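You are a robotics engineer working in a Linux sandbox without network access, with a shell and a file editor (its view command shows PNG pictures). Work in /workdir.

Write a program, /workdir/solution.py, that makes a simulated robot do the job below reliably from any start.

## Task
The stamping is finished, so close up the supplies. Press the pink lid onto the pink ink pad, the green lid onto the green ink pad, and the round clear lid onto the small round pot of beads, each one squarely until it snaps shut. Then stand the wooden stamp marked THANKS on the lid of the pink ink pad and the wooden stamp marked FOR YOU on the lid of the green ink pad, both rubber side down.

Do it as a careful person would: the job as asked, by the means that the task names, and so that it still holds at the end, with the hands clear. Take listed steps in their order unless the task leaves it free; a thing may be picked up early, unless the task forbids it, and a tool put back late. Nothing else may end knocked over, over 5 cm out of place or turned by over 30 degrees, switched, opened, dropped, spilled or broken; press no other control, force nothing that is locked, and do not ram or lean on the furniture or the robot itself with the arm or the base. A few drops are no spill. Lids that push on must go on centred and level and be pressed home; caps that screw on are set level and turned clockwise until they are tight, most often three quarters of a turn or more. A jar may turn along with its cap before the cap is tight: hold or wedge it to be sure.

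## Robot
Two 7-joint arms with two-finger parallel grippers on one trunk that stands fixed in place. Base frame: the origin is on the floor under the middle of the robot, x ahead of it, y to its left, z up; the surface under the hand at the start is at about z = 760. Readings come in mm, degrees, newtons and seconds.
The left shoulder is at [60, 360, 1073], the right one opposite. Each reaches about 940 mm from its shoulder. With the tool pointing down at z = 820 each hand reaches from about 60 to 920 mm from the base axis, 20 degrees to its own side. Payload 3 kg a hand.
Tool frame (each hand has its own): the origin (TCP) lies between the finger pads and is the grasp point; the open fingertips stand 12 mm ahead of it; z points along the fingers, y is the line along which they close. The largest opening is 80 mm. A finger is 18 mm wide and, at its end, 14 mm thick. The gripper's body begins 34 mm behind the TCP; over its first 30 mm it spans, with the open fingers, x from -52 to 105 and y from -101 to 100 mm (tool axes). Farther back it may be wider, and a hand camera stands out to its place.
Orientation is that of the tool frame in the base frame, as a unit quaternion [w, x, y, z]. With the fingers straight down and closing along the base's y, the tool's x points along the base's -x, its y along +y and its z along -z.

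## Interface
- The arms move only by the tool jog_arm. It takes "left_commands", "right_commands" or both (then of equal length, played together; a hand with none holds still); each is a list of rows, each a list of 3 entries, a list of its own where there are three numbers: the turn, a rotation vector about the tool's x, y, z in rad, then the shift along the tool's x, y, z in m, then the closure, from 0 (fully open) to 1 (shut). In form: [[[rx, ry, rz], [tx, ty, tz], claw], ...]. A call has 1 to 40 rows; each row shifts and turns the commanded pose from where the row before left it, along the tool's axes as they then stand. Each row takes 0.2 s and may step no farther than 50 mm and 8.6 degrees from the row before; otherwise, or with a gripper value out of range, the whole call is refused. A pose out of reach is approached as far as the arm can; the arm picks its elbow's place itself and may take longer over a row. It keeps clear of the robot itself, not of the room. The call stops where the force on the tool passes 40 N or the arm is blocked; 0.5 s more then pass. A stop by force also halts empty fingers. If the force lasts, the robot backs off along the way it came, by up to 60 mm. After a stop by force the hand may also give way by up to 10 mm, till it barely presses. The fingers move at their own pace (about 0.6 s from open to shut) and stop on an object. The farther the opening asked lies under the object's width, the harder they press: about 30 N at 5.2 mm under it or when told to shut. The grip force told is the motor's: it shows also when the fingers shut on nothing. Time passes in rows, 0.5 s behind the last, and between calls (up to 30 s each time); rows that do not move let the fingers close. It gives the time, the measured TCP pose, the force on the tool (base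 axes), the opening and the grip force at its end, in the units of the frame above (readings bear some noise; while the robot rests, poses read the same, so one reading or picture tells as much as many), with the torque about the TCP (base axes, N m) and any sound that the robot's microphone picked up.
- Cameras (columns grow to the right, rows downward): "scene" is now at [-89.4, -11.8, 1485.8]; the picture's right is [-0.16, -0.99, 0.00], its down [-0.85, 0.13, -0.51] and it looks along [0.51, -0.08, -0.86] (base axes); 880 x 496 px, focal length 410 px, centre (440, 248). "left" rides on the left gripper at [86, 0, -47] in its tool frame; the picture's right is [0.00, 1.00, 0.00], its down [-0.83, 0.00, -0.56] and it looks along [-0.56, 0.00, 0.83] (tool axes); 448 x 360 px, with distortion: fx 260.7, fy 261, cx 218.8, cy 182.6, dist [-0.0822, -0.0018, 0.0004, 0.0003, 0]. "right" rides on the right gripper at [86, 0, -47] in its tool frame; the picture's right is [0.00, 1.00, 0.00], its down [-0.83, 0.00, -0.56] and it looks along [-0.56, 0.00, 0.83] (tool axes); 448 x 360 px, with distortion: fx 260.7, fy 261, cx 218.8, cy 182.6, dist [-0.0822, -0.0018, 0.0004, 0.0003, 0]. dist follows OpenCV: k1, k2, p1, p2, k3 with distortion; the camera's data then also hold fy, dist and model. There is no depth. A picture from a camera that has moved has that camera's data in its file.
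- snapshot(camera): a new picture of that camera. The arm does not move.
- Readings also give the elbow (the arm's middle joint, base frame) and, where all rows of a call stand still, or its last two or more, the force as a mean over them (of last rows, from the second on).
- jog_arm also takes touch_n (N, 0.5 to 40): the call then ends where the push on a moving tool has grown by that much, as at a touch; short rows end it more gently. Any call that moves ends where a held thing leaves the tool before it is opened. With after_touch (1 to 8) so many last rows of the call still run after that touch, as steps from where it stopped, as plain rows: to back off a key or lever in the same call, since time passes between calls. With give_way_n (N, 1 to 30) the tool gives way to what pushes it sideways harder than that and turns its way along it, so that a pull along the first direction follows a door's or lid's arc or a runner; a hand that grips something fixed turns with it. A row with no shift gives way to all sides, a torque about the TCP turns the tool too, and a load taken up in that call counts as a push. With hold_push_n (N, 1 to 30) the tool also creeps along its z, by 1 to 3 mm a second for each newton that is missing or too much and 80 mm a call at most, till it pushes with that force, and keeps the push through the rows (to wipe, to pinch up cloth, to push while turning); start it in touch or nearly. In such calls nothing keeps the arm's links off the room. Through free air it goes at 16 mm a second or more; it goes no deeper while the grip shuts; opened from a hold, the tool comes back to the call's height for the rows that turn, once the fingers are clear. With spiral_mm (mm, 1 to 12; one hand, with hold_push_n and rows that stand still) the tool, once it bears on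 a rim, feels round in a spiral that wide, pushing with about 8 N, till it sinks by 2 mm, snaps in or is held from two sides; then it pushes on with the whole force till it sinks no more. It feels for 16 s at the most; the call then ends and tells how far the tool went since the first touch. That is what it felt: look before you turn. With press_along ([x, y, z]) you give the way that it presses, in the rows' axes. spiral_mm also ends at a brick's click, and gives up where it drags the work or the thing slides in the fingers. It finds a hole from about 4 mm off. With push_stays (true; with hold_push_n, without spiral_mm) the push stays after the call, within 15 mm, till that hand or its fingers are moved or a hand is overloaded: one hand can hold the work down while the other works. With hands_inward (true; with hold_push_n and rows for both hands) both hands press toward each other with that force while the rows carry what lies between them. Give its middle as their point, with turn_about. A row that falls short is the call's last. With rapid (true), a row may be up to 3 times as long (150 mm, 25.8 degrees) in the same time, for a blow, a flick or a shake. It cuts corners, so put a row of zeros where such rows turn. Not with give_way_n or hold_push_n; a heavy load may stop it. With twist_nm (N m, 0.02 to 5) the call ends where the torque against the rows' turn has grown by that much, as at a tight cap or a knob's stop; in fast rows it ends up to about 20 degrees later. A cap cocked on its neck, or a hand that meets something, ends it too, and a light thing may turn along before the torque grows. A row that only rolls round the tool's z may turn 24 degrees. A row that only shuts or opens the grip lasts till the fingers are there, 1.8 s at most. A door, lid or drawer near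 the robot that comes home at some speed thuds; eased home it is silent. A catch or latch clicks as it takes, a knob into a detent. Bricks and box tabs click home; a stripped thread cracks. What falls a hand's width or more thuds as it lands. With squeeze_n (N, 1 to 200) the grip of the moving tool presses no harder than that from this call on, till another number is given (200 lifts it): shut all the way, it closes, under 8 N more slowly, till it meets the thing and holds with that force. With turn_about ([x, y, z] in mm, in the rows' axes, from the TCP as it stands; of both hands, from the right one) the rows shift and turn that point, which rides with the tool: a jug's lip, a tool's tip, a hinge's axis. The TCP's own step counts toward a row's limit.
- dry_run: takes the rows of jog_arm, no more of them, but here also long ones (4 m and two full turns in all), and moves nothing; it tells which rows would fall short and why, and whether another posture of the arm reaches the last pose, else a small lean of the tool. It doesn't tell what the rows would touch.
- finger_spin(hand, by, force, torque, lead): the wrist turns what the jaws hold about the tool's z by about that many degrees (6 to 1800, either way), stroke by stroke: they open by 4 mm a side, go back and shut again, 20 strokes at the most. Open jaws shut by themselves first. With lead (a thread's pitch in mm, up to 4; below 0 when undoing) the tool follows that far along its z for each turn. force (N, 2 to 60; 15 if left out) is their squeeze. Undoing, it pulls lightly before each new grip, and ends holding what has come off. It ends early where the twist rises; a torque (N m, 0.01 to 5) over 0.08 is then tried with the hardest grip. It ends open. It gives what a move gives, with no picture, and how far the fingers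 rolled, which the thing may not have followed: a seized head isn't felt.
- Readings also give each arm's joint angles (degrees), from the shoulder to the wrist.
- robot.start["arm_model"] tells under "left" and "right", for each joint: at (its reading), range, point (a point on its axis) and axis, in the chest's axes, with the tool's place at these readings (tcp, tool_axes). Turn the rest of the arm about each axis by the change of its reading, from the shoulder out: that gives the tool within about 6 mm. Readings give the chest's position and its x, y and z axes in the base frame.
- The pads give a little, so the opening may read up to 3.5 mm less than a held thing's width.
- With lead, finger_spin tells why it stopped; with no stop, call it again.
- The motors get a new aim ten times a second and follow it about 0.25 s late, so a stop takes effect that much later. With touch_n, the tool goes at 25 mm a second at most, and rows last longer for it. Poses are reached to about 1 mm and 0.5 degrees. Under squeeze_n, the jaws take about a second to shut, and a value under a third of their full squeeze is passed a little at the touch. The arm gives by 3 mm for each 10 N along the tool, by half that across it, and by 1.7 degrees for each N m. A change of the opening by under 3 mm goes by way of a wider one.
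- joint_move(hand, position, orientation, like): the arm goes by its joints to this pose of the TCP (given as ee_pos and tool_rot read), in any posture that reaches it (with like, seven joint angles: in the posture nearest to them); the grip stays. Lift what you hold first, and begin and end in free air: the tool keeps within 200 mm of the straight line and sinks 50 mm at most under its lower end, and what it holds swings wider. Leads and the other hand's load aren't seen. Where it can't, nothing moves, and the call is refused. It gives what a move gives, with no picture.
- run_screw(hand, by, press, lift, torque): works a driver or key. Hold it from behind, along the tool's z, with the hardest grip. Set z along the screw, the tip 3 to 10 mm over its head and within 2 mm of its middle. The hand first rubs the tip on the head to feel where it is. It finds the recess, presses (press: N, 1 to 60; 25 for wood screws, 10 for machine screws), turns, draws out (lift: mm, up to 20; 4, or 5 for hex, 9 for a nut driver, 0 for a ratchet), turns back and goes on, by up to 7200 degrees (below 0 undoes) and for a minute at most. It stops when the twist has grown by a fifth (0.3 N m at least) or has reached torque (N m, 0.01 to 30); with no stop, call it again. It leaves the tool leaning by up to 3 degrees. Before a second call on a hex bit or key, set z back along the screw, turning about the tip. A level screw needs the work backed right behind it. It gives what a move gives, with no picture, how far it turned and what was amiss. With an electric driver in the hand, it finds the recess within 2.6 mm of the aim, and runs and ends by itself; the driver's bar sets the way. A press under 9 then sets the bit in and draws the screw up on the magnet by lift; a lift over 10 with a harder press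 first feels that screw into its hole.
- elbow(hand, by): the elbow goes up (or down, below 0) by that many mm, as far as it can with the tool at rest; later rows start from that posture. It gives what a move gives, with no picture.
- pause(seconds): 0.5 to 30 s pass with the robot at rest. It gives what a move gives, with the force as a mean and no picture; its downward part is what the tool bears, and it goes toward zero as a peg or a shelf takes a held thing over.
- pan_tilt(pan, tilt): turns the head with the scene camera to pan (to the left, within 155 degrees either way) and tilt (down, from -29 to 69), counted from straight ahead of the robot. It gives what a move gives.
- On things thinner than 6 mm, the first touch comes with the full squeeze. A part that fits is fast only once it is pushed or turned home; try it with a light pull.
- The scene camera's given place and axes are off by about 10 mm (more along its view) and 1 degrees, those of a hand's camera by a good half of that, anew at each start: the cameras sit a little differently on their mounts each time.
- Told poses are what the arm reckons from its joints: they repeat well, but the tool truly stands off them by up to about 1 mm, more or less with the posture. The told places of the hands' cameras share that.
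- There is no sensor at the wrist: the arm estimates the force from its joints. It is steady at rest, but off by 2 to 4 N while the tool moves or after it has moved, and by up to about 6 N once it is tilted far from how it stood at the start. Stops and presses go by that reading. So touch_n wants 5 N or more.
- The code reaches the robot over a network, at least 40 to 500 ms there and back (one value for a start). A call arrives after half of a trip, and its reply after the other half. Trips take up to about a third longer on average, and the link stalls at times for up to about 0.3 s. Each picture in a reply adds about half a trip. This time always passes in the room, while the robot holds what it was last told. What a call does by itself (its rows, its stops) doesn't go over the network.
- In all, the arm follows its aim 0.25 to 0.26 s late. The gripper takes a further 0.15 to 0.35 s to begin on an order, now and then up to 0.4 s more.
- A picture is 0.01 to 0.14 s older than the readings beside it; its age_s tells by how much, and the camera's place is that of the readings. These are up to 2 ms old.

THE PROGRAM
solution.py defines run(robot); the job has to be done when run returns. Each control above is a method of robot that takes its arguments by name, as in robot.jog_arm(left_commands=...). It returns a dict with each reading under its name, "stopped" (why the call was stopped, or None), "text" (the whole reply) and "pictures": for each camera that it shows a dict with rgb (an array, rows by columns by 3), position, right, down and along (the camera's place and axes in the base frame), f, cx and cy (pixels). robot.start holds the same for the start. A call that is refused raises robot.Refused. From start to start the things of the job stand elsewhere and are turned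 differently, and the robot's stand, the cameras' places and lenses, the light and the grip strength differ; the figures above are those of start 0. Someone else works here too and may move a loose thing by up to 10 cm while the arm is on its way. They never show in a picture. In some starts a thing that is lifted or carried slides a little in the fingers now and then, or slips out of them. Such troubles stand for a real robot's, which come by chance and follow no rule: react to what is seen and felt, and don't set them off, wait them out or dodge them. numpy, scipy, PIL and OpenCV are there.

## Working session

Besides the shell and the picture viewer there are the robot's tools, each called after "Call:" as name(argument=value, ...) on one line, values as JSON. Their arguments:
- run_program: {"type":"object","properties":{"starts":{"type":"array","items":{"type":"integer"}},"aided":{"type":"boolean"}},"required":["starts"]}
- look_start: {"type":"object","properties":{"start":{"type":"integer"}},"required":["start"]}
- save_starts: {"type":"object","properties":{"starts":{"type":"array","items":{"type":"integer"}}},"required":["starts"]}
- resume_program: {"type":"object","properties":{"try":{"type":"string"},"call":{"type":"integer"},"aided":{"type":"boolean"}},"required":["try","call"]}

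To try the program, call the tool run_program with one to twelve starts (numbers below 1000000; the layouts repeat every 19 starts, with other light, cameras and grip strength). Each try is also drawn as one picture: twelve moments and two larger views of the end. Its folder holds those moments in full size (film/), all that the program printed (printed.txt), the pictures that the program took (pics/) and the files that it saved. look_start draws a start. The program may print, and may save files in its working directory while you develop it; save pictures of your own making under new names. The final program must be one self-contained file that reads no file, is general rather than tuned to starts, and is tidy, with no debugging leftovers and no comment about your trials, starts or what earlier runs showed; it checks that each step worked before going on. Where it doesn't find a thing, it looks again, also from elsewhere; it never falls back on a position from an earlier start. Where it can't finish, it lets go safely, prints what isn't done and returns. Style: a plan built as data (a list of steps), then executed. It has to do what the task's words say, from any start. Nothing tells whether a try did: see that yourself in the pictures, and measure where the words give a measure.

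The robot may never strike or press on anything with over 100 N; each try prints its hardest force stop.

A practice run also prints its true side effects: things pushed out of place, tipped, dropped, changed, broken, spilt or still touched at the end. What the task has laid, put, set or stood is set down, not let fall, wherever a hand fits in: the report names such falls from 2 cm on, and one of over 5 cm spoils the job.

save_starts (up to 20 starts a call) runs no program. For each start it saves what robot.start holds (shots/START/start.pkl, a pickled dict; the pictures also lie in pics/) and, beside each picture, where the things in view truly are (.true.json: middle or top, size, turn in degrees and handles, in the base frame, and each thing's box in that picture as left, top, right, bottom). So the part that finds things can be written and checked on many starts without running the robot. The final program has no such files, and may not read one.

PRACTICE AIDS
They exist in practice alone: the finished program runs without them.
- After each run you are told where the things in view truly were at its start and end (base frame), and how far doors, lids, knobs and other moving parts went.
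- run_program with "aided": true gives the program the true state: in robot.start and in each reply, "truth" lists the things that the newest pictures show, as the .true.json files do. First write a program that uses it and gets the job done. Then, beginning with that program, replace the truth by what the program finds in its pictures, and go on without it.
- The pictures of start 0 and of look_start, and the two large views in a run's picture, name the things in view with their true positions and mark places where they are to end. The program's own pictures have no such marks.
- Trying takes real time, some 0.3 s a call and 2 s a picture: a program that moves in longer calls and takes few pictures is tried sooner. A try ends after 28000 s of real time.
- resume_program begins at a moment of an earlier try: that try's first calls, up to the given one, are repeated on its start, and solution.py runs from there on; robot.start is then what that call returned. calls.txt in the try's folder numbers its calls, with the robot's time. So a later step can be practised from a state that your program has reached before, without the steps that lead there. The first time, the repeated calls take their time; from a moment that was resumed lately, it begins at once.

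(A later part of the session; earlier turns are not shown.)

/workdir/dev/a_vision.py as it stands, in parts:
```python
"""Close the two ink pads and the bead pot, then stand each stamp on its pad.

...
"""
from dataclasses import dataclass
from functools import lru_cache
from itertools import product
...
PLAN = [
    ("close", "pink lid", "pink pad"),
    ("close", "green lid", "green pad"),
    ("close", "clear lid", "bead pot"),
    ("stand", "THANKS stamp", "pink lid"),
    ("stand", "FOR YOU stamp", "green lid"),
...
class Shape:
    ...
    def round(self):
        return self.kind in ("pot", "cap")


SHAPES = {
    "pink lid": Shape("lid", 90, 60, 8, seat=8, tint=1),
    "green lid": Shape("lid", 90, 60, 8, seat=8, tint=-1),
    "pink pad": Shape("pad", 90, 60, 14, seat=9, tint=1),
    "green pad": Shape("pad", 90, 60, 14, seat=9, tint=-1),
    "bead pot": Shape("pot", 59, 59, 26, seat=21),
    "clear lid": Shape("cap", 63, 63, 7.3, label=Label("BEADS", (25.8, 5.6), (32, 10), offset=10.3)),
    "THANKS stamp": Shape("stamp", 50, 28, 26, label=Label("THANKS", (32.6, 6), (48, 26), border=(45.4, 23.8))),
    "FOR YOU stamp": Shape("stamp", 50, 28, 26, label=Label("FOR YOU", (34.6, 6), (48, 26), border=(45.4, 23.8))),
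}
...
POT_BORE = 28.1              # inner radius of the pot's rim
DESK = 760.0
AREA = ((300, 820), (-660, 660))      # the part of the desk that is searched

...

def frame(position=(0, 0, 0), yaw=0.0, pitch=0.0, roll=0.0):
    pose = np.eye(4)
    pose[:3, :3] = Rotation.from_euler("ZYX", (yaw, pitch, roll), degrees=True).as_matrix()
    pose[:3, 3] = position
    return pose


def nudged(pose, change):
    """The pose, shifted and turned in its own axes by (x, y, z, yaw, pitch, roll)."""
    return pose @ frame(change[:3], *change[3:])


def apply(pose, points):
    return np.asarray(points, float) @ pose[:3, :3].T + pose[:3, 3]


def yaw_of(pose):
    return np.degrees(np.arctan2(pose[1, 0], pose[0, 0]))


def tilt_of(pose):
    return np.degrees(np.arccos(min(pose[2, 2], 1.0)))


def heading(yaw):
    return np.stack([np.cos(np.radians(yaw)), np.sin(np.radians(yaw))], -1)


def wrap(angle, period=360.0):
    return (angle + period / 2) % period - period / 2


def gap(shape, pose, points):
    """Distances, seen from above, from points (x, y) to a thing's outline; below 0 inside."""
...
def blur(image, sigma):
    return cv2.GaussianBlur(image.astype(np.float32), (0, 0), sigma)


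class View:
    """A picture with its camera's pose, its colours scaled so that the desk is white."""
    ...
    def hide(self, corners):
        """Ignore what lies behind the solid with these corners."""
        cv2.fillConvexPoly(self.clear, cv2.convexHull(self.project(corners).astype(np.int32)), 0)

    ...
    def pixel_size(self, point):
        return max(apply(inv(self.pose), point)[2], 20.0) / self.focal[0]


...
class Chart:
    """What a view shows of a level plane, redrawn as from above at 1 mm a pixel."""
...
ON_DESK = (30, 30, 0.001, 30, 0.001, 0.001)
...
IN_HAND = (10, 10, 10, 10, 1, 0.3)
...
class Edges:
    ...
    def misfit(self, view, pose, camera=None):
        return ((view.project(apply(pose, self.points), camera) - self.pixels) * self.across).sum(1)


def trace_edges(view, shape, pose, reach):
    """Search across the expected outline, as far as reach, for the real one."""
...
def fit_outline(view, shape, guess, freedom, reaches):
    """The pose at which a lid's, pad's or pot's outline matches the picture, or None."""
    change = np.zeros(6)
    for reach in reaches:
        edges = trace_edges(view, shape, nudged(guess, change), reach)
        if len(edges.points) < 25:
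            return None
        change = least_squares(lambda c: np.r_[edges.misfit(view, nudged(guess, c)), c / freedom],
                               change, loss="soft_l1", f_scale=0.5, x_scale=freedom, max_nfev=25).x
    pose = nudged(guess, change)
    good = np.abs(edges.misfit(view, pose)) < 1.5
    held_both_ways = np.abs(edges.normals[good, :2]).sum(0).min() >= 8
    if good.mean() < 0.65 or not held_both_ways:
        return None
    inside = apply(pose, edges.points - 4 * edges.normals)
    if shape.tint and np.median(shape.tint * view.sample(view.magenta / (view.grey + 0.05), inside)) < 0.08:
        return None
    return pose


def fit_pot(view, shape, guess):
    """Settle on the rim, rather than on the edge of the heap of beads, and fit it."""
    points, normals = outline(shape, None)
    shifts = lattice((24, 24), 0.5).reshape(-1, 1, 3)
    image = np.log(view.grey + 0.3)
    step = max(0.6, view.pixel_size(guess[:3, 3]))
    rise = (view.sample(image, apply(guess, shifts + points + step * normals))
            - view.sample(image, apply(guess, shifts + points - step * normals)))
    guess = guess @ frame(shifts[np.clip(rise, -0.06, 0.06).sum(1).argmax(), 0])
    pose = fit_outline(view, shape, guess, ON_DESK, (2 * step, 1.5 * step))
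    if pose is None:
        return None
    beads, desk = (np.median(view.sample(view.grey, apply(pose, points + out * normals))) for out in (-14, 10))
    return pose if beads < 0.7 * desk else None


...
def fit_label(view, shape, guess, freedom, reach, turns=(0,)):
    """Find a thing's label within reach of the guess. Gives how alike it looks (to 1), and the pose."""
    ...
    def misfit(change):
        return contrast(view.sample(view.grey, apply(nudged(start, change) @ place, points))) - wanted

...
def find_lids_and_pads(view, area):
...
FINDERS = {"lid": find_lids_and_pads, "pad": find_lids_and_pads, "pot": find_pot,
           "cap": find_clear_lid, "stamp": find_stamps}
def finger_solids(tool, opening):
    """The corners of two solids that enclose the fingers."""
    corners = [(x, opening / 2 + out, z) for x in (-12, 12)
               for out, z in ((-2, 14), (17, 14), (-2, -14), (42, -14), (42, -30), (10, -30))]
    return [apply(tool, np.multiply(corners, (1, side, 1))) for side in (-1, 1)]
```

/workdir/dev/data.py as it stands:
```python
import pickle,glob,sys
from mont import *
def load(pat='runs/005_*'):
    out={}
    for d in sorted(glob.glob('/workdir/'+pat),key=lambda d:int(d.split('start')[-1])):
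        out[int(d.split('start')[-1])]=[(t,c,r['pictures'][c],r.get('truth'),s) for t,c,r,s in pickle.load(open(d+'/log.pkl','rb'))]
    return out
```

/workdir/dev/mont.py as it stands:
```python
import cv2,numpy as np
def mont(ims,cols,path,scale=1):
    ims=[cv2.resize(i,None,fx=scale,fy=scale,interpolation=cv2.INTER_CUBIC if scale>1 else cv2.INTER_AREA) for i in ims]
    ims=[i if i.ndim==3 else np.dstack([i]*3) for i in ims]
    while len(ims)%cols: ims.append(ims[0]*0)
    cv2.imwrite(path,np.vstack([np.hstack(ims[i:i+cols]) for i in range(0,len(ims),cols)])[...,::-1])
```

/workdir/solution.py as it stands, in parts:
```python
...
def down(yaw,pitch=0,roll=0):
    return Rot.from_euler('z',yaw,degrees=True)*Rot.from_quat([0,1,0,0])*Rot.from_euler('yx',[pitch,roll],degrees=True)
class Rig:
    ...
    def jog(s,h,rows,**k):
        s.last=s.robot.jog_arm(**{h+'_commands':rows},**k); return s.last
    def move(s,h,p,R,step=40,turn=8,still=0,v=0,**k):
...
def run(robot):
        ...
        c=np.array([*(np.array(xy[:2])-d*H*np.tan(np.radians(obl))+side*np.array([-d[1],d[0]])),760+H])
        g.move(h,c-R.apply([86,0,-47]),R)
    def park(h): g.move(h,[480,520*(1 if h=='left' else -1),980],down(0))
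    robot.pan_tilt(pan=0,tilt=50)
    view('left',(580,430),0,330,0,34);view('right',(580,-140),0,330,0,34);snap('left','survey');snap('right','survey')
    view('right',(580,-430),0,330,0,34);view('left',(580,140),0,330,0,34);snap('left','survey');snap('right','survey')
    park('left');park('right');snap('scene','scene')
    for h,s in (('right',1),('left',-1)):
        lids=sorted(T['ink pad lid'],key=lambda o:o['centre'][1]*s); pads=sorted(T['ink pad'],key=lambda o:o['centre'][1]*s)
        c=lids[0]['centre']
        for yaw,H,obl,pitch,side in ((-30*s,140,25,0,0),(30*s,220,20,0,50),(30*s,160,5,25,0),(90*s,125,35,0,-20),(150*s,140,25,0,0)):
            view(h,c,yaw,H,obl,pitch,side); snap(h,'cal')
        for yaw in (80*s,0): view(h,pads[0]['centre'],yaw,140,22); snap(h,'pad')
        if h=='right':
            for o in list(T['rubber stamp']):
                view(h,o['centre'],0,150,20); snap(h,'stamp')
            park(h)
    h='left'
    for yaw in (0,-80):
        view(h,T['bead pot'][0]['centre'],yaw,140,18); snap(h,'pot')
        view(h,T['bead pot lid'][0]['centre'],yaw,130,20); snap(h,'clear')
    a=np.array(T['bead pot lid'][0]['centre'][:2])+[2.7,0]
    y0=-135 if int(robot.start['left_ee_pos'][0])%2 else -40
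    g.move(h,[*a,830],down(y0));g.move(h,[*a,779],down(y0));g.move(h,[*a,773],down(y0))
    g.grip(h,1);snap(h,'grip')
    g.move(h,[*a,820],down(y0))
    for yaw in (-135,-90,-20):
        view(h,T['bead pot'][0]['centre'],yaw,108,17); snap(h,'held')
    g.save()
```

View /tmp/m.png

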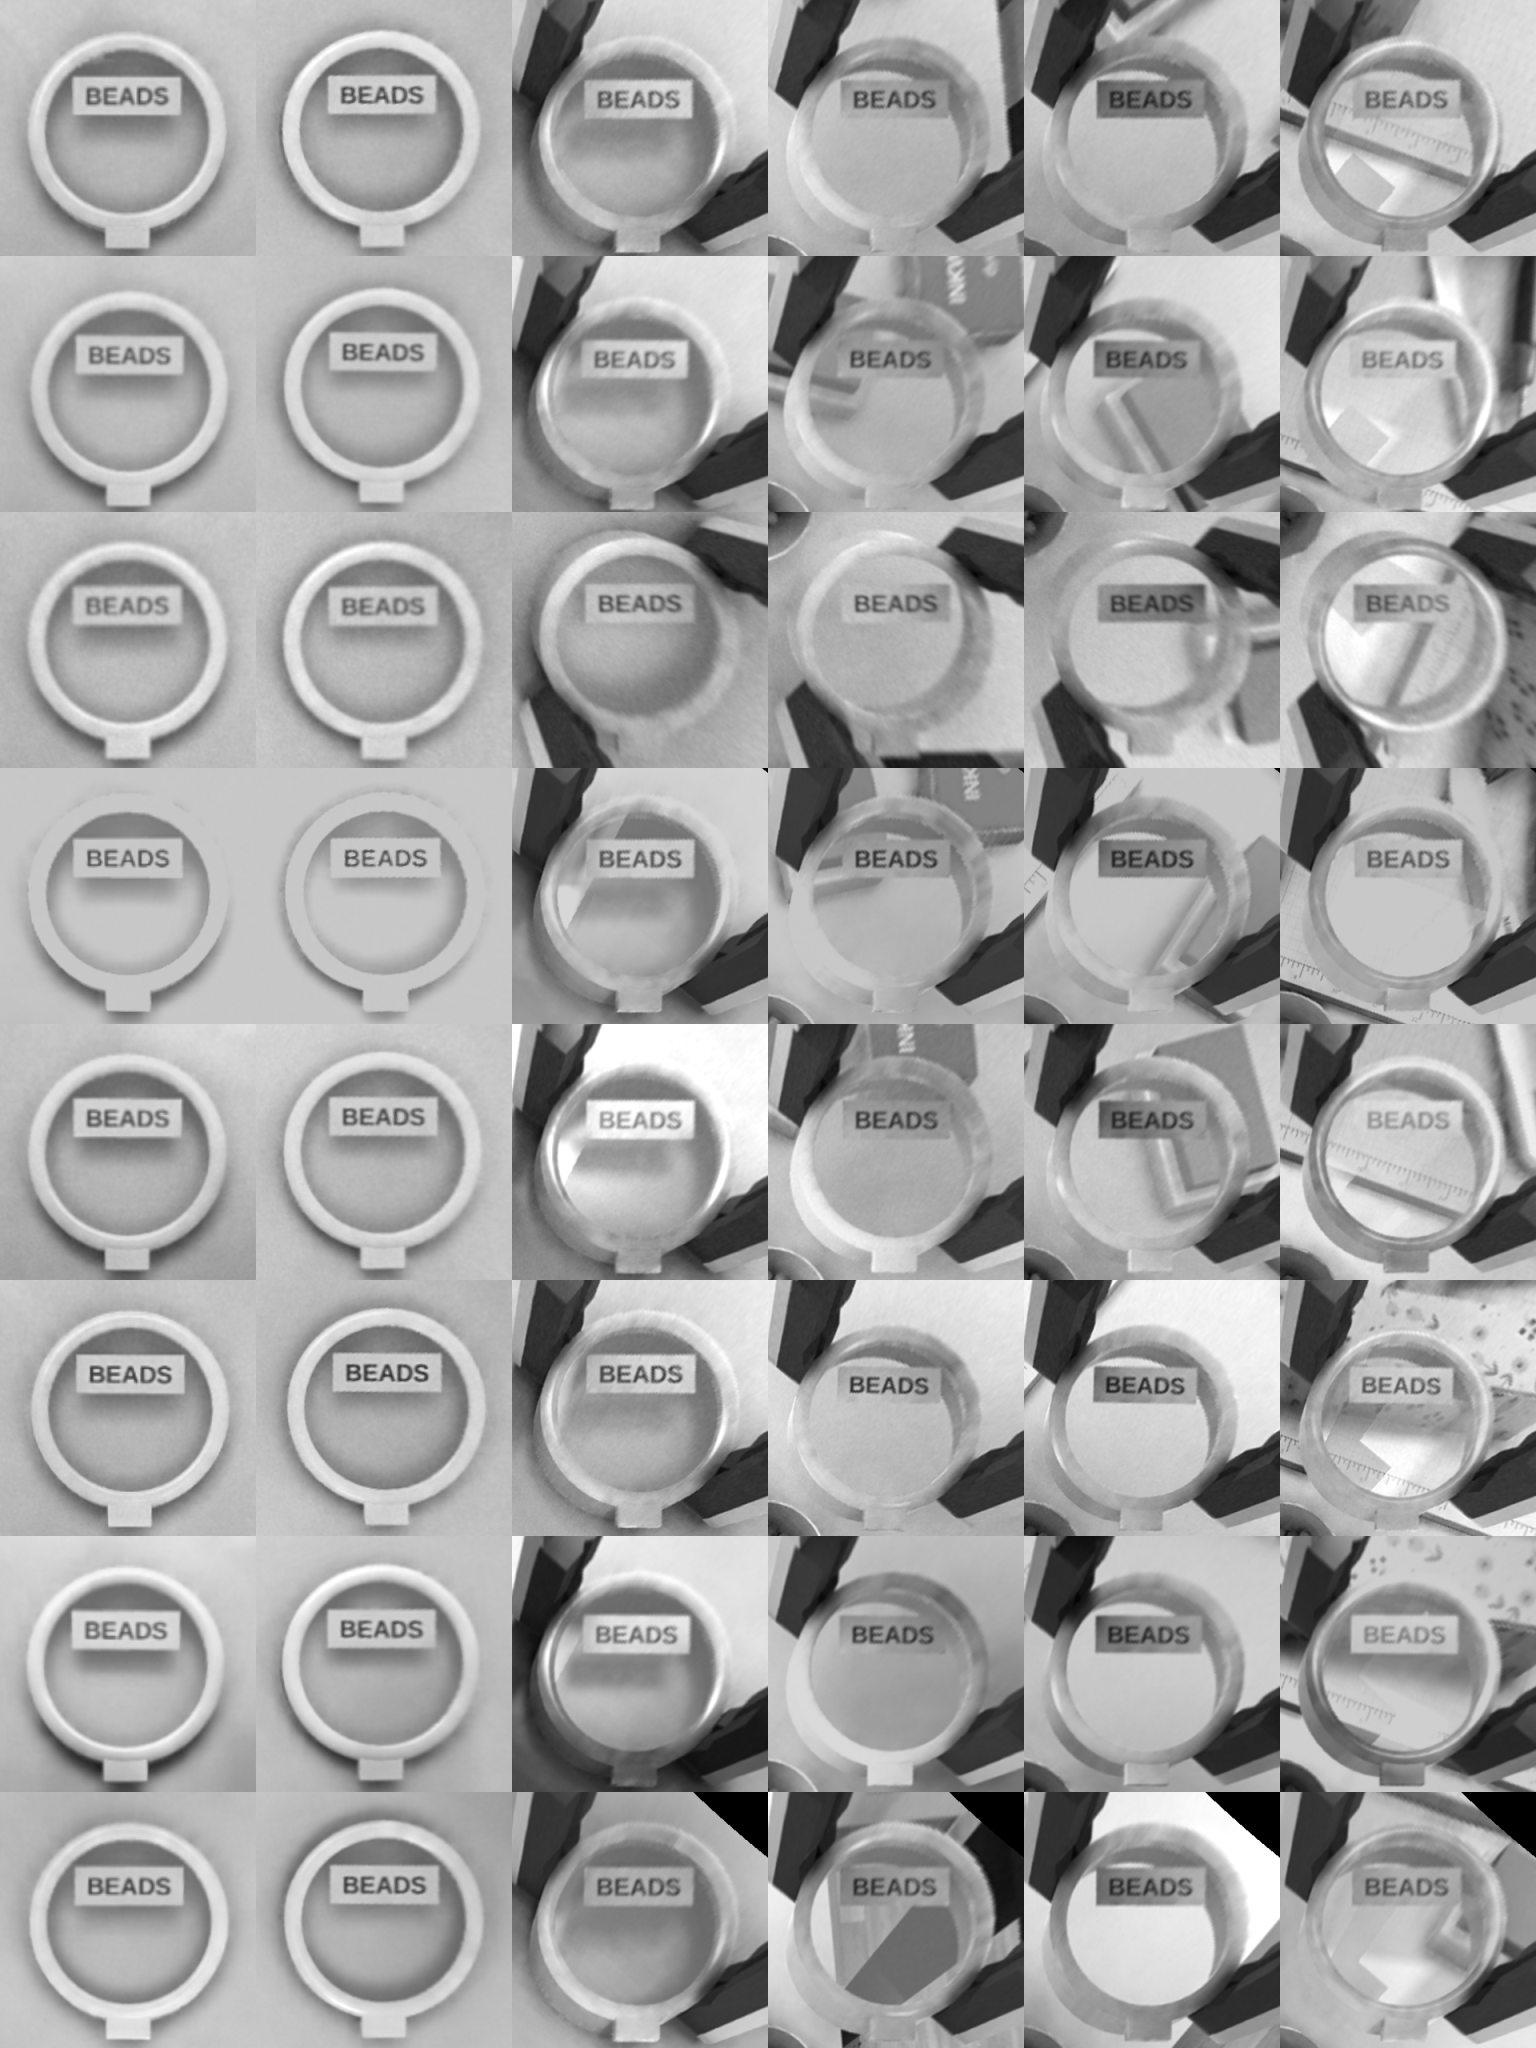

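```bash
cd /workdir/dev; python - <<'E'
import pickle
for s in range(19):
    st=pickle.load(open(f'../shots/{s}/start.pkl','rb'))
    print(s,st['left_ee_pos'],st['left_tool_rot'],st['right_ee_pos'],st['right_tool_rot'],[(round(st['pictures'][h]['f']),round(st['pictures'][h]['cy'])) for h in('left','right')])
L=pickle.load(open('../runs/003_start0/log.pkl','rb'))
print({s['stopped'] for t,c,r,s in L},{str(s.get('heard')) for t,c,r,s in L})
E
```

```text
0 [683.4, 143.5, 990.5] [0.0, 0.0, 1.0, 0.0] [560.9, -331.9, 980.7] [0.0, 0.0, 1.0, 0.0] [(261, 183), (261, 183)]
1 [504.6, 127.3, 966.8] [0.0, 0.0, 1.0, 0.0] [601.7, -255.5, 1025.6] [0.0, 0.0, 1.0, 0.0] [(261, 183), (261, 183)]
2 [606.0, 172.2, 1031.0] [-0.001, 0.001, 1.0, 0.0] [438.8, -288.6, 1056.7] [0.0, 0.0, 1.0, 0.0] [(261, 183), (261, 183)]
3 [557.3, 324.3, 1059.4] [0.0, 0.0, 1.0, 0.0] [662.2, -167.1, 1056.6] [0.0, 0.0, 1.0, 0.0] [(261, 183), (261, 183)]
4 [607.2, 320.0, 1063.1] [0.0, 0.001, 1.0, 0.0] [624.6, -237.6, 1047.3] [0.0, 0.0, 1.0, 0.0] [(261, 183), (261, 183)]
5 [546.9, 239.9, 1071.2] [0.001, -0.001, 1.0, -0.001] [582.5, -293.4, 983.3] [0.001, 0.0, 1.0, 0.0] [(261, 183), (261, 183)]
6 [625.3, 217.9, 1067.0] [0.0, 0.0, 1.0, 0.0] [614.4, -201.1, 1041.1] [0.0, 0.0, 1.0, 0.0] [(261, 183), (261, 183)]
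7 [659.0, 198.5, 990.0] [0.0, 0.0, 1.0, 0.0] [557.5, -218.3, 1041.7] [0.002, -0.001, 1.0, 0.0] [(261, 183), (261, 183)]
8 [608.0, 238.1, 1018.2] [-0.001, 0.0, 1.0, 0.0] [575.7, -220.0, 1057.8] [0.0, 0.0, 1.0, 0.0] [(261, 183), (261, 183)]
9 [584.3, 114.2, 963.4] [0.0, 0.0, 1.0, 0.0] [484.3, -407.7, 962.7] [0.0, 0.0, 1.0, 0.0] [(261, 183), (261, 183)]
10 [532.8, 147.7, 986.0] [0.0, 0.001, 1.0, 0.0] [466.0, -289.5, 1000.8] [-0.002, -0.003, 1.0, 0.0] [(261, 183), (261, 183)]
11 [568.4, 195.7, 1036.8] [0.0, 0.0, 1.0, 0.0] [468.9, -246.1, 974.9] [0.0, 0.0, 1.0, 0.0] [(261, 183), (261, 183)]
12 [460.1, 243.8, 1018.4] [-0.002, -0.001, 1.0, 0.0] [508.3, -176.6, 1046.9] [0.0, 0.0, 1.0, 0.0] [(261, 183), (261, 183)]
13 [558.0, 257.0, 962.2] [0.0, 0.001, 1.0, 0.0] [662.0, -220.1, 988.0] [0.0, -0.001, 1.0, 0.0] [(261, 183), (261, 183)]
14 [481.0, 230.4, 1021.0] [0.0, 0.0, 1.0, 0.0] [494.9, -269.8, 1002.6] [-0.001, 0.001, 1.0, 0.001] [(261, 183), (261, 183)]
15 [536.8, 277.9, 990.9] [0.0, 0.0, 1.0, 0.0] [482.3, -203.8, 1021.0] [0.0, 0.0, 1.0, 0.0] [(261, 183), (261, 183)]
16 [481.7, 60.8, 993.1] [0.0, 0.0, 1.0, 0.0] [481.4, -279.0, 1049.1] [-0.001, 0.001, 1.0, 0.001] [(261, 183), (261, 183)]
17 [563.0, 224.1, 1036.4] [0.0, 0.001, 1.0, 0.0] [618.3, -219.7, 1001.1] [0.0, 0.0, 1.0, 0.0] [(261, 183), (261, 183)]
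18 [475.7, 257.2, 990.2] [0.0, 0.0, 1.0, 0.0] [617.7, -241.7, 1050.4] [0.0, 0.0, 1.0, 0.0] [(261, 183), (261, 183)]
{None, "stopped in row 12 (right hand): the force on the tool changed by as much as was asked; the commanded pose now lies on the row's line, as far along as the tool got", "stopped in row 13 (right hand): the force on the tool changed by as much as was asked; the commanded pose now lies on the row's line, as far along as the tool got", "stopped in row 12 (left hand): the force on the tool changed by as much as was asked; the commanded pose now lies on the row's line, as far along as the tool got"} {'None'}
```

```bash
cd /workdir/dev; python - <<'E'
from data import *
D=load()
for s in (5,10,12):
    for h in ('left','right'):
        print(s,h,[S[h+'_tool_rot'] for t,c,P,T,S in D[s] if c==h and t in('pad','stamp','pot')])
E
grep -rh -i "snap\b" ../runs/004_start0/calls.txt ../runs/004_start0/printed.txt | head -5
```

```text
5 left [[0.0, 0.642, 0.767, -0.001], [-0.002, 0.002, 1.0, 0.0], [-0.002, 0.002, 1.0, 0.0], [0.0, 0.642, 0.767, -0.003]]
5 right [[-0.001, -0.643, 0.766, 0.001], [0.002, -0.002, 1.0, 0.0], [-0.001, -0.001, 1.0, 0.0], [-0.001, -0.001, 1.0, 0.0]]
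10 left [[0.001, 0.645, 0.764, -0.002], [0.001, 0.002, 1.0, -0.001], [0.001, 0.002, 1.0, -0.001], [0.001, 0.643, 0.765, 0.001]]
10 right [[-0.002, -0.642, 0.767, 0.0], [0.002, 0.0, 1.0, 0.001], [0.002, 0.0, 1.0, 0.001], [0.002, 0.0, 1.0, 0.002]]
12 left [[-0.001, 0.644, 0.765, -0.001], [0.001, 0.0, 1.0, 0.0], [0.001, 0.0, 1.0, -0.001], [-0.001, 0.642, 0.767, -0.001]]
12 right [[0.001, -0.643, 0.766, 0.0], [-0.001, 0.0, 1.0, 0.001], [-0.001, 0.0, 1.0, 0.001], [-0.001, 0.0, 1.0, 0.001]]
move right [ 621.3 -135.   768. ] at [ 622.3 -134.4  781. ] [-0.   0.3  0.2] F [-0.9, 0.4, 1.3] w 59.5 stopped in row 9 (ri snap
move right [ 555.  -288.7  768. ] at [ 556.  -289.   781.4] [-0.  -0.3 -0.2] F [0.3, 0.7, 0.5] w 59.2 stopped in row 8 (ri snap
move left [579. 336. 779.] at [579.9 335.7 792.7] [-0.3 -0.3  0.3] F [0.8, -1.3, 2.4] w 61.5 stopped in row 11 (l snap
```

```bash
cd /workdir/dev; cat > b_robot.py <<'E'


def solid(shape, pose):
    """The corners of a solid that encloses a thing, with a little to spare."""
    if shape.round:
        base = heading(np.arange(0, 360, 15)) * (shape.width / 2 + 2)
    else:
        base = np.array(list(product((-1, 1), repeat=2))) * (shape.length / 2 + 2, shape.width / 2 + 2)
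    return apply(pose, [(*point, z) for point in base for z in (-2, shape.height)])


def refit(view, shape, guess, freedom):
    """The pose of a thing that is within about a centimetre of the guess, or None."""
    if shape.label:
        likeness, pose = fit_label(view, shape, guess, freedom, 12, (-6, 0, 6))
        return pose if likeness > 0.7 else None
    if shape.round:
        return fit_pot(view, shape, guess)
    return fit_outline(view, shape, guess, freedom, (10, 3, 2))


# ---------------------------------------------------------------- the arms

class Trouble(Exception):
    """Something did not go as expected; the step can be tried again."""


FULL_OPENING = 80.0
FINGERTIP = 12.2             # how far the fingers reach below the TCP
REACH = (265, 770)           # of a hand that points down, as seen from above its shoulder
WRIST_PLAY = 145             # how far it can turn either way from the wrist's middle
CAMERA_SLANT = 34.0          # the pitch that makes a hand's camera look straight down
TRAVEL = DESK + 90           # an empty hand moves about at this height or above


def tool_pose(aim):
    """An aim is (x, y, z, yaw, pitch); the camera looks toward the yaw, and pitch 0 is straight down."""
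    return frame(aim[:3], aim[3], 180 + aim[4])


class Arm:
    def __init__(self, robot, side):
        self.robot = robot
        self.side = side
        self.sign = 1 if side == "left" else -1
        self.shoulder = np.array([60, 360 * self.sign])
        self.opening = FULL_OPENING
        self.held_width = None
        self.heard = ""
        self.read(robot.start)
        self.aim = np.r_[self.tool[:3, 3], round(wrap(yaw_of(self.tool) - 180)), 0]
        picture = robot.start["pictures"][side]
        camera = frame(picture["position"])
        axes = np.transpose([picture["right"], picture["down"], picture["along"]])
        camera[:3, :3] = Rotation.from_matrix(axes).as_matrix()
        self.mount = inv(self.tool) @ camera

    def read(self, reply):
        w, x, y, z = reply[self.side + "_tool_rot"]
        self.tool = frame(reply[self.side + "_ee_pos"])
        self.tool[:3, :3] = Rotation.from_quat([x, y, z, w]).as_matrix()
        self.width = reply[self.side + "_width"]
        self.heard += str(reply.get("heard") or "")

    def distance(self, place):
        return norm(np.asarray(place)[..., :2] - self.shoulder, axis=-1)

    def reaches(self, place, margin=0):
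        return (REACH[0] + margin < self.distance(place)) & (self.distance(place) < REACH[1] - margin)

    def easy_yaw(self, place):
        """The yaw at which the wrist stands in the middle of its range over this place."""
        ahead, aside = place[:2] - self.shoulder
        return np.degrees(np.arctan2(aside, ahead)) - 45 * self.sign

    def jog(self, goal, pace, **options):
        """Go straight toward an aim, pace mm a row, and rest. Tells whether something stopped the arm."""
        way = goal - self.aim
        count = int(np.ceil(max(norm(way[:3]) / pace, norm(way[3:]) / 8)))
        aims = [*np.linspace(self.aim, goal, count + 1), goal, goal]
        for first in range(0, len(aims) - 1, 40):
            poses = [tool_pose(aim) for aim in aims[first:first + 41]]
            steps = [inv(before) @ after for before, after in zip(poses, poses[1:])]
            rows = [[Rotation.from_matrix(step[:3, :3]).as_rotvec().tolist(), (step[:3, 3] / 1000).tolist(),
                     1 - self.opening / FULL_OPENING] for step in steps]
            reply = self.robot.jog_arm(**{self.side + "_commands": rows}, **options)
            self.read(reply)
            if reply["stopped"]:
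                line = np.linspace(self.aim, goal, 2000)
                goal = line[norm(self.lag(line) * (1, 1, 1, 3), axis=1).argmin()]
                break
        self.aim = goal
        if self.held_width and self.width < self.held_width - 8:
            self.held_width = None
            raise Trouble("it slipped out of the fingers")
        return bool(reply["stopped"])

    def lag(self, aim):
        """By how much the tool falls short of an aim, as (x, y, z, yaw)."""
        turn = wrap(aim[..., 3:4] + 180 - yaw_of(self.tool))
        return np.concatenate([aim[..., :3] - self.tool[:3, 3], turn], -1)

    def move(self, position, yaw, pitch=0.0):
        """Move through free air, and make sure of having arrived."""
        goal = np.r_[position, yaw, pitch].astype(float)
        for _ in range(3):
            if self.jog(goal, 20 if self.held_width else 35):
                raise Trouble(f"the {self.side} arm was stopped on its way")
            if norm(self.lag(goal) * (1, 1, 1, 3)) < 4:
                return
            self.aim = goal - np.r_[self.lag(goal), 0]
        raise Trouble(f"the {self.side} arm does not reach {np.round(position)}")

    def rise(self, height):
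        if self.aim[2] < height:
            self.move((*self.aim[:2], height), *self.aim[3:])

    def travel(self, position, yaw, pitch=0.0, floor=TRAVEL):
        """Cross the desk no lower than the floor, and then come straight down."""
        self.rise(floor)
        self.move((*position[:2], max(position[2], floor)), yaw, pitch)
        if position[2] < floor:
            self.move(position, yaw, pitch)

    def home_in(self, position, yaw):
        """Come down on a position in stages, taking out the error that the joints leave."""
        aim = np.array(position, float)
        for above in (10, 5):
            self.move(aim + (0, 0, above), yaw)
            aim[:2] += position[:2] - self.tool[:2, 3]
        self.move(aim, yaw)

    def lower(self, height, force, pace=1.5):
        """Sink slowly to a height. Tells whether it met that force before it got there."""
        return self.jog(np.r_[self.aim[:2], height, self.aim[3:]], pace, touch_n=force)

    def set_fingers(self, opening):
        self.held_width = None
        self.opening = float(min(opening, FULL_OPENING))
        row = [[0, 0, 0], [0, 0, 0], 1 - self.opening / FULL_OPENING]
        self.read(self.robot.jog_arm(**{self.side + "_commands": [row] * 2}))

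    def viewpoint(self, place, yaw, height, ahead, aside=0.0, pitch=0.0):
        """Where the TCP has to be for the camera to have the place that far ahead and aside, from that height."""
        eye = apply(frame((*place[:2], DESK), yaw), (-ahead, -aside, height))
        return eye - apply(tool_pose((0, 0, 0, yaw, pitch)), self.mount[:3, 3])

    def look(self):
        picture = self.robot.snapshot(camera=self.side)["pictures"][self.side]
        return View(picture, self.tool @ self.mount, finger_solids(self.tool, self.width))

    def park(self):
        place = (480, 520 * self.sign, DESK + 240)
        if norm(self.aim[:3] - place) > 1:
            self.travel(place, 0)


# ---------------------------------------------------------------- the job

STATIONS = [(590, 140), (590, 430), (590, -140), (590, -430)]       # for looks from high above
MORE_STATIONS = [(500, -290), (680, -290), (500, 0), (500, 290), (680, 290)]
CALIBRATION_LOOKS = [(-105, 140, 0), (-50, 220, 85), (0, 130, 0), (50, 220, -85), (105, 140, 0)]  # turn, height, aside
NUDGES = [(0, 0), (0.9, 0), (-0.9, 0), (0, 0.9), (0, -0.9), (1.8, 0), (-1.8, 0)]    # for a lid that doesn't go on
ATTEMPTS = 7


def around(place, radius):
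    return np.c_[place[:2] - radius, place[:2] + radius]


@dataclass
class Route:
    """How a thing is gripped, and how it is turned where it goes."""
    arm: Arm
    turn: float              # the hand's yaw less the thing's
    shift: float             # of the grip from the thing's middle, toward the hand's yaw
    width: float
    spare: float             # left between each open finger and the thing
    end_yaw: float           # of the hand


@dataclass
class Load:
    name: str
    route: Route
    origin: np.ndarray       # the arm's aim when it gripped
    held: np.ndarray         # the thing's pose in the tool frame
    seen: np.ndarray         # the same as the hand's camera showed it then, or None


class Job:
    def __init__(self, robot):
        self.arms = [Arm(robot, side) for side in ("left", "right")]
        self.troubles = (Trouble, robot.Refused)
        self.poses = {}
        self.snapped = set()
        self.load = None
        self.looks = 0

    def use(self, arm):
        """Get the other arm out of this one's way."""
        for other in self.arms:
            if other is not arm:
                other.park()
        return arm

    def nearest_arm(self, place):
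        return self.use(min(self.arms, key=lambda arm: arm.distance(place)))

    # ---- looking

    def overlook(self, place):
        """A view straight down from high above a place."""
        arm = self.nearest_arm(place)
        out = np.subtract(place, arm.shoulder)
        place = arm.shoulder + out * min(1, 620 / norm(out))
        arm.travel(arm.viewpoint(place, 0, 370, 0, pitch=CAMERA_SLANT), 0, CAMERA_SLANT)
        return arm.look()

    def note(self, view, area):
        """Find all that a view shows, keep the best find of each thing, and give all finds, best first."""
        finds = [find for finder in dict.fromkeys(FINDERS.values()) for find in finder(view, area)]
        finds.sort(key=lambda find: -find[1])
        self.poses.update({name: pose for name, _, pose in reversed(finds)})
        return [(name, pose) for name, _, pose in finds]

    def leads(self, name):
        """Where a thing may be: where it was last seen, then what a wider and wider search turns up."""
        stations = STATIONS + MORE_STATIONS
        if name in self.poses:
            last = self.poses[name][:2, 3]
            yield last
            stations = [last] + stations
        looks_like = {other: (FINDERS[shape.kind], shape.tint) for other, shape in SHAPES.items()}
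        for station in stations:
            for other, pose in self.note(self.overlook(station), AREA):
                if looks_like[other] == looks_like[name]:
                    yield pose[:2, 3]

    def locate(self, name):
        """Find a thing and measure its pose from close by."""
        for place in self.leads(name):
            arm = self.nearest_arm(place)
            if not arm.reaches(place):
                continue
            for turn in (30, -70):
                yaw = arm.easy_yaw(place) - turn * arm.sign
                arm.travel(arm.viewpoint(place, yaw, 155, 60), yaw)
                if name in dict(self.note(arm.look(), around(place, 140))):
                    return self.poses[name]
        raise Trouble(f"the {name} is nowhere to be seen")

    def calibrate(self, arm):
        """Find how the hand's camera really sits, from several views of one ink lid."""
        name = "pink lid" if arm.side == "left" else "green lid"
        for _ in range(3):
            lid = self.locate(name)
            lid = frame((*lid[:2, 3], DESK), yaw_of(lid))
            place = lid[:2, 3]
            shots = []
            for turn, height, aside in CALIBRATION_LOOKS:
                yaw = arm.easy_yaw(place) + turn
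                self.use(arm).travel(arm.viewpoint(place, yaw, height, 70, aside), yaw)
                view = arm.look()
                for other, _, pose in find_lids_and_pads(view, around(place, 110)):
                    if other == name:
                        pose = pose @ frame(yaw=180 * round((yaw_of(lid) - yaw_of(pose)) / 180))
                        shots.append((view, trace_edges(view, SHAPES[name], pose, 2)))
            if len(shots) >= 4:
                change, error = fit_mount(shots, lid)
                if error < 0.6:
                    arm.mount = nudged(arm.mount, change)
                    return
        raise Trouble(f"the {arm.side} camera could not be calibrated")

    def prepare(self):
        for arm in self.arms:
            self.calibrate(arm)
        for station in reversed(STATIONS):
            self.note(self.overlook(station), AREA)

    def look_closely(self, arm, name, yaw, height, floor=TRAVEL):
        """A view from just behind a thing, which shows it past whatever the hand holds."""
        shape, pose = SHAPES[name], self.poses[name]
        near_end = ((pose[:2, 3] - solid(shape, pose)[:, :2]) @ heading(yaw)).max()
        position = arm.viewpoint(pose[:3, 3], yaw, 0, near_end + 2)
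        arm.travel((*position[:2], height), yaw, floor=floor)
        return arm.look()

    def confirm(self, view, name):
        """Measure a thing once more where it is expected."""
        pose = refit(view, SHAPES[name], self.poses[name], ON_DESK)
        if pose is None:
            raise Trouble(f"the {name} is no longer where it was")
        self.poses[name] = pose
        return pose

    # ---- planning

    def finger_room(self, grip, width, ignored):
        """How far the fingers, shut to that width at this level pose of the TCP, are from other things."""
        room = 30.0
        for name, pose in self.poses.items():
            above_tips = pose[2, 3] + SHAPES[name].height - (grip[2, 3] - FINGERTIP)
            if name not in ignored and above_tips > -2:
                thickness = 14 + max(above_tips - 12, 0)
                points = [(x, side * (width / 2 + out), 0) for x, side, out
                          in product((-9, 0, 9), (-1, 1), (0, thickness / 2, thickness))]
                room = min(room, gap(SHAPES[name], pose, apply(grip, points)[:, :2]).min())
        return room

    def choose_route(self, name, goal, base=None):
        """The handiest way to take a thing to a pose (or that pose turned about), or None."""
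        shape, pose = SHAPES[name], self.poses[name]
        turns, shifts, end_turns = GRIPS[shape.kind]
        lift = (0, 0, GRIP_HEIGHT[shape.kind])
        best, best_score = None, -np.inf
        for arm, turn, shift, end_turn in product(self.arms, turns, shifts, end_turns):
            width = shape.width if turn % 180 == 0 else shape.length
            grips = [frame(at[:3, 3] + lift, yaw_of(at) + more + turn) @ frame((shift, 0, 0))
                     for at, more in ((pose, 0), (goal, end_turn))]
            places = np.array([grip[:2, 3] for grip in grips])
            twists = [wrap(yaw_of(grip) - arm.easy_yaw(place)) for grip, place in zip(grips, places)]
            if not arm.reaches(places).all() or np.abs(twists).max() > WRIST_PLAY:
                continue
            room = self.finger_room(grips[0], width, [name])
            end_room = self.finger_room(grips[1], width, [name, base])
            score = (min(room, 10) + min(end_room, 7) - 0.15 * abs(shift) - 0.15 * (width - shape.width)
                     - 0.01 * np.abs(twists).sum() - 0.01 * abs(twists[1] - twists[0])
                     - 0.005 * arm.distance(places).max())
            if score > best_score:
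                best_score = score
                best = Route(arm, turn, shift, width, np.clip(room / 2, 2, 7), arm.easy_yaw(places[1]) + twists[1])
        return best

    def free_spot(self, name):
        """A pose on a bare patch of the desk that both arms reach."""
        view = self.overlook((500, 0))
        chart = Chart(view, 0, AREA)
        shade = np.log(blur(chart.grey, 1) + 0.05)
        bare = (chart.seen & (chart.grey > 0.5) & (np.abs(shade - blur(shade, 5)) < 0.04)
                & (np.abs(chart.yellow) < 0.1) & (np.abs(chart.magenta) < 0.1))
        room = cv2.distanceTransform(bare.astype(np.uint8), cv2.DIST_L2, 5)
        for other, pose in self.poses.items():
            room = np.minimum(room, gap(SHAPES[other], pose, chart.xy))
        for arm in self.arms:
            room = room * arm.reaches(chart.xy, 30)
        score = np.minimum(room, 70) - 0.02 * norm(chart.xy - self.poses[name][:2, 3], axis=-1)
        best = np.unravel_index(score.argmax(), score.shape)
        if room[best] < SHAPES[name].length / 2 + 5:
            raise Trouble(f"there is no room to put the {name} down")
        return frame((*chart.xy[best], DESK), yaw_of(self.poses[name]))

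    def carrying_height(self, start, end):
        """The height of the TCP at which its load just clears all that lies along the way."""
        way = np.linspace(start[:2], end[:2], 30)
        tops = [pose[2, 3] + SHAPES[name].height for name, pose in self.poses.items()
                if name != self.load.name and gap(SHAPES[name], pose, way).min() < 110]
        return max(tops + [DESK + 26]) + 15 + self.load.held[2, 3]

    # ---- handling

    def pick(self, name, route):
        arm, shape, pose = self.use(route.arm), SHAPES[name], self.poses[name]
        on_desk = lies_flat(pose)
        if on_desk:
            self.poses[name] = frame((*pose[:2, 3], DESK), yaw_of(pose))
        easy = arm.easy_yaw(pose[:2, 3])
        yaw = easy + wrap(yaw_of(pose) + route.turn - easy)
        pose = self.confirm(self.look_closely(arm, name, yaw, self.poses[name][2, 3] + 58), name)

        yaw += wrap(yaw_of(pose) + route.turn - yaw)
        grip = pose[:3, 3] + (*route.shift * heading(yaw), GRIP_HEIGHT[shape.kind])
        arm.set_fingers(route.width + 2 * route.spare)
        arm.move((*grip[:2], arm.aim[2]), yaw)
        arm.home_in(grip + (0, 0, 30), yaw)
        if arm.lower(grip[2] + 3, 8, pace=5):
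            raise Trouble(f"a finger met something beside the {name}")
        if arm.lower(grip[2] - 4 * (on_desk and shape.height < FINGERTIP), 7, pace=1):
            arm.move((*arm.aim[:2], arm.tool[2, 3] + 1.2), yaw)
        arm.set_fingers(0)
        if abs(arm.width - route.width + 1) > 3.5:
            raise Trouble(f"the fingers did not close on the {name}")
        arm.held_width = arm.width

        held = inv(arm.tool) @ frame(pose[:3, 3], yaw - route.turn)
        held[1, 3] = 0
        seen = None if shape.kind == "stamp" else refit(arm.look(), shape, arm.tool @ held, IN_HAND)
        self.load = Load(name, route, arm.aim, held, None if seen is None else inv(arm.tool) @ seen)

    def line_up(self, base):
        """Bring the load near its base and look at both. Gives the TCP's position and yaw that seat it."""
        load, arm, shape = self.load, self.load.route.arm, SHAPES[self.load.name]
        floor = self.carrying_height(arm.aim, self.poses[base][:3, 3])
        view = self.look_closely(arm, base, load.route.end_yaw, max(floor, DESK + 58), floor)
        held = load.held
        seen = None if load.seen is None else refit(view, shape, arm.tool @ held, IN_HAND)
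        if seen is not None:
            held = inv(arm.tool) @ seen
            view.hide(solid(shape, seen))
            slide = (held - load.seen)[[0, 2], 3]
            held[[0, 2], 3] = load.held[[0, 2], 3] + slide * (norm(slide) > 0.8)
        else:
            view.hide(solid(shape, arm.tool @ held))
        target = self.confirm(view, base)
        yaw = load.route.end_yaw
        if not shape.round:
            yaw += wrap(yaw_of(target) - yaw_of(arm.tool @ held), 90)
        seat = target[:3, 3] + (0, 0, SHAPES[base].seat)
        return seat - apply(tool_pose((0, 0, 0, yaw, 0)), held[:3, 3]), yaw

    def close(self, base):
        """Press the held lid onto its base until it snaps."""
        arm, name = self.load.route.arm, self.load.name
        for nudge in NUDGES:
            seated, yaw = self.line_up(base)
            arm.move((*seated[:2], arm.aim[2]), yaw)
            arm.home_in(apply(frame(seated, yaw), (*nudge, 10)), yaw)
            arm.heard = ""
            arm.lower(seated[2] - 14, 22)
            if "snap" not in arm.heard and arm.tool[2, 3] < seated[2] + 3:
                arm.lower(seated[2] - 14, 30)
            if "snap" in arm.heard:
                self.snapped.add(name)
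                self.release()
                return
        raise Trouble(f"the {name} did not snap on")

    def stand(self, base):
        """Set the held stamp down on the middle of its base."""
        self.set_down(*self.line_up(base))

    def set_down(self, position, yaw):
        arm = self.load.route.arm
        arm.travel((*position[:2], arm.aim[2]), yaw, floor=self.carrying_height(arm.aim, position))
        if not arm.lower(position[2] + 8, 7, pace=5):
            arm.lower(position[2] - 12, 6)
        self.release()

    def release(self):
        arm = self.load.route.arm
        self.poses[self.load.name] = arm.tool @ self.load.held
        self.load = None
        arm.set_fingers(arm.width + 10)
        arm.rise(TRAVEL)

    def recover(self):
        """Put back what is held, and bring both hands up, empty."""
        if self.load and self.load.route.arm.held_width:
            with suppress(*self.troubles):
                self.set_down(self.load.origin[:3], self.load.origin[3])
        if self.load:
            with suppress(*self.troubles):
                if self.load.route.arm.held_width:
                    self.load.route.arm.lower(DESK, 7, pace=3)
            with suppress(*self.troubles):
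                self.release()
        for arm in self.arms:
            with suppress(*self.troubles):
                if arm.opening == 0:
                    arm.set_fingers(arm.width + 10)
                arm.rise(TRAVEL)

    # ---- the steps

    def is_done(self, action, name, base):
        pose = self.locate(name)
        if action == "close":
            return name in self.snapped and abs(pose[2, 3] - DESK - SHAPES[base].seat) < 5 and tilt_of(pose) < 4
        under = self.locate(base)
        return (abs(pose[2, 3] - under[2, 3] - SHAPES[base].seat) < 7
                and gap(SHAPES[base], under, solid(SHAPES[name], pose)[:, :2]).max() < 2)

    def attempt(self, action, name, base):
        """Take a thing to its base; or, if it lies askew or no arm reaches both, to a free spot first."""
        route = None
        if lies_flat(self.poses[name]):
            under = self.locate(base)
            level = DESK + sum(SHAPES[below].seat for _, above, below in PLAN if above == base)
            self.poses[base] = frame((*under[:2, 3], level), yaw_of(under))
            route = self.choose_route(name, self.poses[base] @ frame((0, 0, SHAPES[base].seat)), base)
        if route:
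            self.pick(name, route)
            getattr(self, action)(base)
            return
        spot = self.free_spot(name)
        route = self.choose_route(name, spot)
        if route is None:
            raise Trouble(f"the {name} is out of reach")
        self.pick(name, route)
        self.set_down(spot[:3, 3] + (0, 0, self.load.held[2, 3]), route.end_yaw)

    def carry_out(self, action, name, base):
        """Work at a step until it is seen to be done. Tells whether it is."""
        for attempts_left in range(ATTEMPTS, -1, -1):
            try:
                if self.is_done(action, name, base):
                    return True
                if attempts_left:
                    self.attempt(action, name, base)
            except self.troubles as trouble:
                print(f"{name}: {trouble}")
                self.recover()
        return False


def run(robot):
    job = Job(robot)
    left_undone = PLAN
    try:
        job.prepare()
        for step in PLAN:
            job.carry_out(*step)
        left_undone = [step for step in PLAN if not job.carry_out(*step)]
    except job.troubles as trouble:
        print(trouble)
        job.recover()
    for arm in job.arms:
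        with suppress(*job.troubles):
            arm.park()
    for _, name, base in left_undone:
        print(f"Not done: the {name} is not on the {base}.")
    if not left_undone:
        print("All three lids are shut and both stamps stand on their pads.")
E
python - <<'E'
import re
s=open('a_vision.py').read()
s=s.replace("from dataclasses import dataclass\n","from contextlib import suppress\nfrom dataclasses import dataclass\n")
s=s.replace("(25.8, 5.6), (32, 10)","(25.8, 5.6), (30, 8)")
s=s.replace('"THANKS", (32.6, 6), (48, 26), border=(45.4, 23.8)','"THANKS", (32, 5.9), (47, 25), border=(44.5, 23.3)')
s=s.replace('"FOR YOU", (34.6, 6), (48, 26), border=(45.4, 23.8)','"FOR YOU", (34, 5.9), (47, 25), border=(44.5, 23.3)')
s=s.replace('''DESK = 760.0
''','''# By kind: the hand's turns against the thing, its shifts from the middle, the thing's turns against its base.
GRIPS = {
    "lid": ((0, 180), (0, -8, 8, -16, 16, -24, 24), (0, 180)),
    "cap": ((-130, -110, -90, -70, -50), (0,), range(0, 360, 30)),      # clear of its tab
    "stamp": ((0, 180, 90, 270), (0, -6, 6), (0, 180)),
}
GRIP_HEIGHT = {"lid": 13.3, "cap": 13.3, "stamp": 18}      # of the TCP over the thing's underside
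DESK = 760.0
''')
s=s.replace('''def heading(yaw):''','''def lies_flat(pose):
    return pose[2, 3] < DESK + 6 and tilt_of(pose) < 4


def heading(yaw):''')
s=s.replace("good = np.abs(edges.misfit(view, pose)) < 1.5","good = np.abs(edges.misfit(view, pose)) < max(1.5, 0.9 / view.pixel_size(pose[:3, 3]))")
open('a_vision.py','w').write(s)
E
cat > c_debug.py <<'E'


# ---------------------------------------------------------------- DEBUG
import pickle, time
_run = run
_V = []
_TN = {'lid':'ink pad lid','pad':'ink pad','pot':'bead pot','cap':'bead pot lid','stamp':'rubber stamp'}
_S = {'clock': 0, 'truth': None}
np.set_printoptions(precision=1, suppress=True, linewidth=200)
def _p(p):
    return 'None' if p is None else '%s y%.1f t%.1f' % (p[:3, 3], yaw_of(p), tilt_of(p))
def _true(name, p):
    T = [o for o in _S['truth'] or [] if o['name'] == _TN[SHAPES[name].kind]]
    if not T or p is None: return ''
    o = min(T, key=lambda o: norm(p[:2, 3] - o['centre'][:2]))
    return 'TRUE %s %s' % (o['centre'], o.get('yaw'))
def _wrap(cls, fn, after):
    f = getattr(cls, fn)
    def g(self, *a, **k):
        r = f(self, *a, **k)
        after(self, r, *a, **k)
        return r
    setattr(cls, fn, g)
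class _R:
    def __init__(s, r): s.r = r; s.start = r.start; s.Refused = r.Refused; s.n = 0
    def jog_arm(s, **k):
        r = s.r.jog_arm(**k); s.n += 1; _S['clock'] = r['clock']; _S['n'] = s.n
        h = 'left' if 'left_commands' in k else 'right'
        if r['stopped'] or r.get('heard') or 'touch_n' in k:
            print('   #%d' % s.n, h[0], r[h + '_ee_pos'], 'F', r[h + '_force'], 'w', r[h + '_width'], k.get('touch_n'), (r['stopped'] or '').split(': ', 1)[-1][:60].replace('the force on the tool changed by as much as was asked; the c', 'touch'), r.get('heard') or '')
        return r
    def snapshot(s, **k):
        r = s.r.snapshot(**k); s.n += 1; _S['truth'] = r.get('truth'); _S['pic'] = r['pictures'][k['camera']]; _S['n'] = s.n
        if r.get('heard'): print('   HEARD IN SNAPSHOT', r['heard'])
        return r
_wrap(Arm, 'look', lambda s, v: _V.append(dict(n=_S['n'], pic=_S['pic'], pose=v.pose, tool=s.tool.copy(), width=s.width, side=s.side, truth=_S['truth'])))
_wrap(Arm, 'home_in', lambda s, r, p, y: print('   home', p, 'yaw %.0f' % y, 'err', s.tool[:3, 3] - p))
_wrap(Job, 'note', lambda s, r, v, a: print(' v%d #%d' % (len(_V) - 1, _S['n']), 'H%.0f' % (v.pose[2, 3] - DESK), '; '.join('%s %.0f %.0f %.1f t%.0f' % (n[:3] + n[-3:], *p[:2, 3], p[2, 3] - DESK, tilt_of(p)) for n, p in r)))
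_wrap(Job, 'confirm', lambda s, r, v, n: print(' v%d confirm' % (len(_V) - 1), n, _p(r), _true(n, r)))
_wrap(Job, 'choose_route', lambda s, r, n, *a: print('ROUTE', n, r and (r.arm.side, r.turn, r.shift, r.width, round(float(r.spare), 1), round(r.end_yaw)), 't=%.0f' % _S['clock']))
_wrap(Job, 'pick', lambda s, r, n, ro: print(' picked', ro.arm.tool[:3, 3], ro.arm.width, 'held', s.load.held[:3, 3], 'seen', None if s.load.seen is None else s.load.seen[:3, 3]))
_wrap(Job, 'carry_out', lambda s, r, *a: print('STEP', a[1], r, 't=%.0f' % _S['clock']))
_fm, _rf = fit_mount, refit
def fit_mount(*a):
    r = _fm(*a); print('CAL', len(a[0]), r[0], 'err %.2f' % r[1]); return r
def refit(v, sh, g, fr):
    r = _rf(v, sh, g, fr)
    if fr is IN_HAND: print(' v%d inhand' % (len(_V) - 1), None if r is None else '%s y%.1f t%.1f' % ((inv(_V[-1]['tool']) @ r)[:3, 3], wrap(yaw_of(r) - yaw_of(g)), tilt_of(r)))
    return r
def run(robot):
    try: _run(_R(robot))
    finally:
        pickle.dump(_V, open('views.pkl', 'wb'))
        print('\n' * 40)
E
python - <<'E'
s=open('/workdir/dev/a_vision.py').read()
s=s.replace('''def fit_pot(''','''def fit_mount(shots, lid):
    """The nudge of the camera that makes all (view, edges) of one lid agree, and the misfit left, in pixels."""
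    def misfits(values):
        pose = lid @ frame((*values[6:8], 0), values[8])
        return [edges.misfit(view, pose, nudged(view.pose, values[:6])) + values[9] for view, edges in shots]

    spread = (15, 15, 15, 1, 1, 1, 50, 50, 20, 0.1)
    values = least_squares(lambda v: np.concatenate([*misfits(v), v / spread]), np.zeros(10),
                           loss="soft_l1", f_scale=0.5, x_scale=spread).x
    return values[:6], max(np.median(np.abs(misfit)) for misfit in misfits(values))


def fit_pot(''')
open('/workdir/dev/a_vision.py','w').write(s)
E
cat > build.sh <<'E'
#!/bin/sh
cd /workdir/dev; cat a_vision.py b_robot.py > sol.py
if [ "$1" = final ]; then cp sol.py ../solution.py; else cat sol.py c_debug.py > ../solution.py; fi
python -c "import sol"
E
chmod +x build.sh; ./build.sh; wc -l sol.py
```

```text
982 sol.py
```

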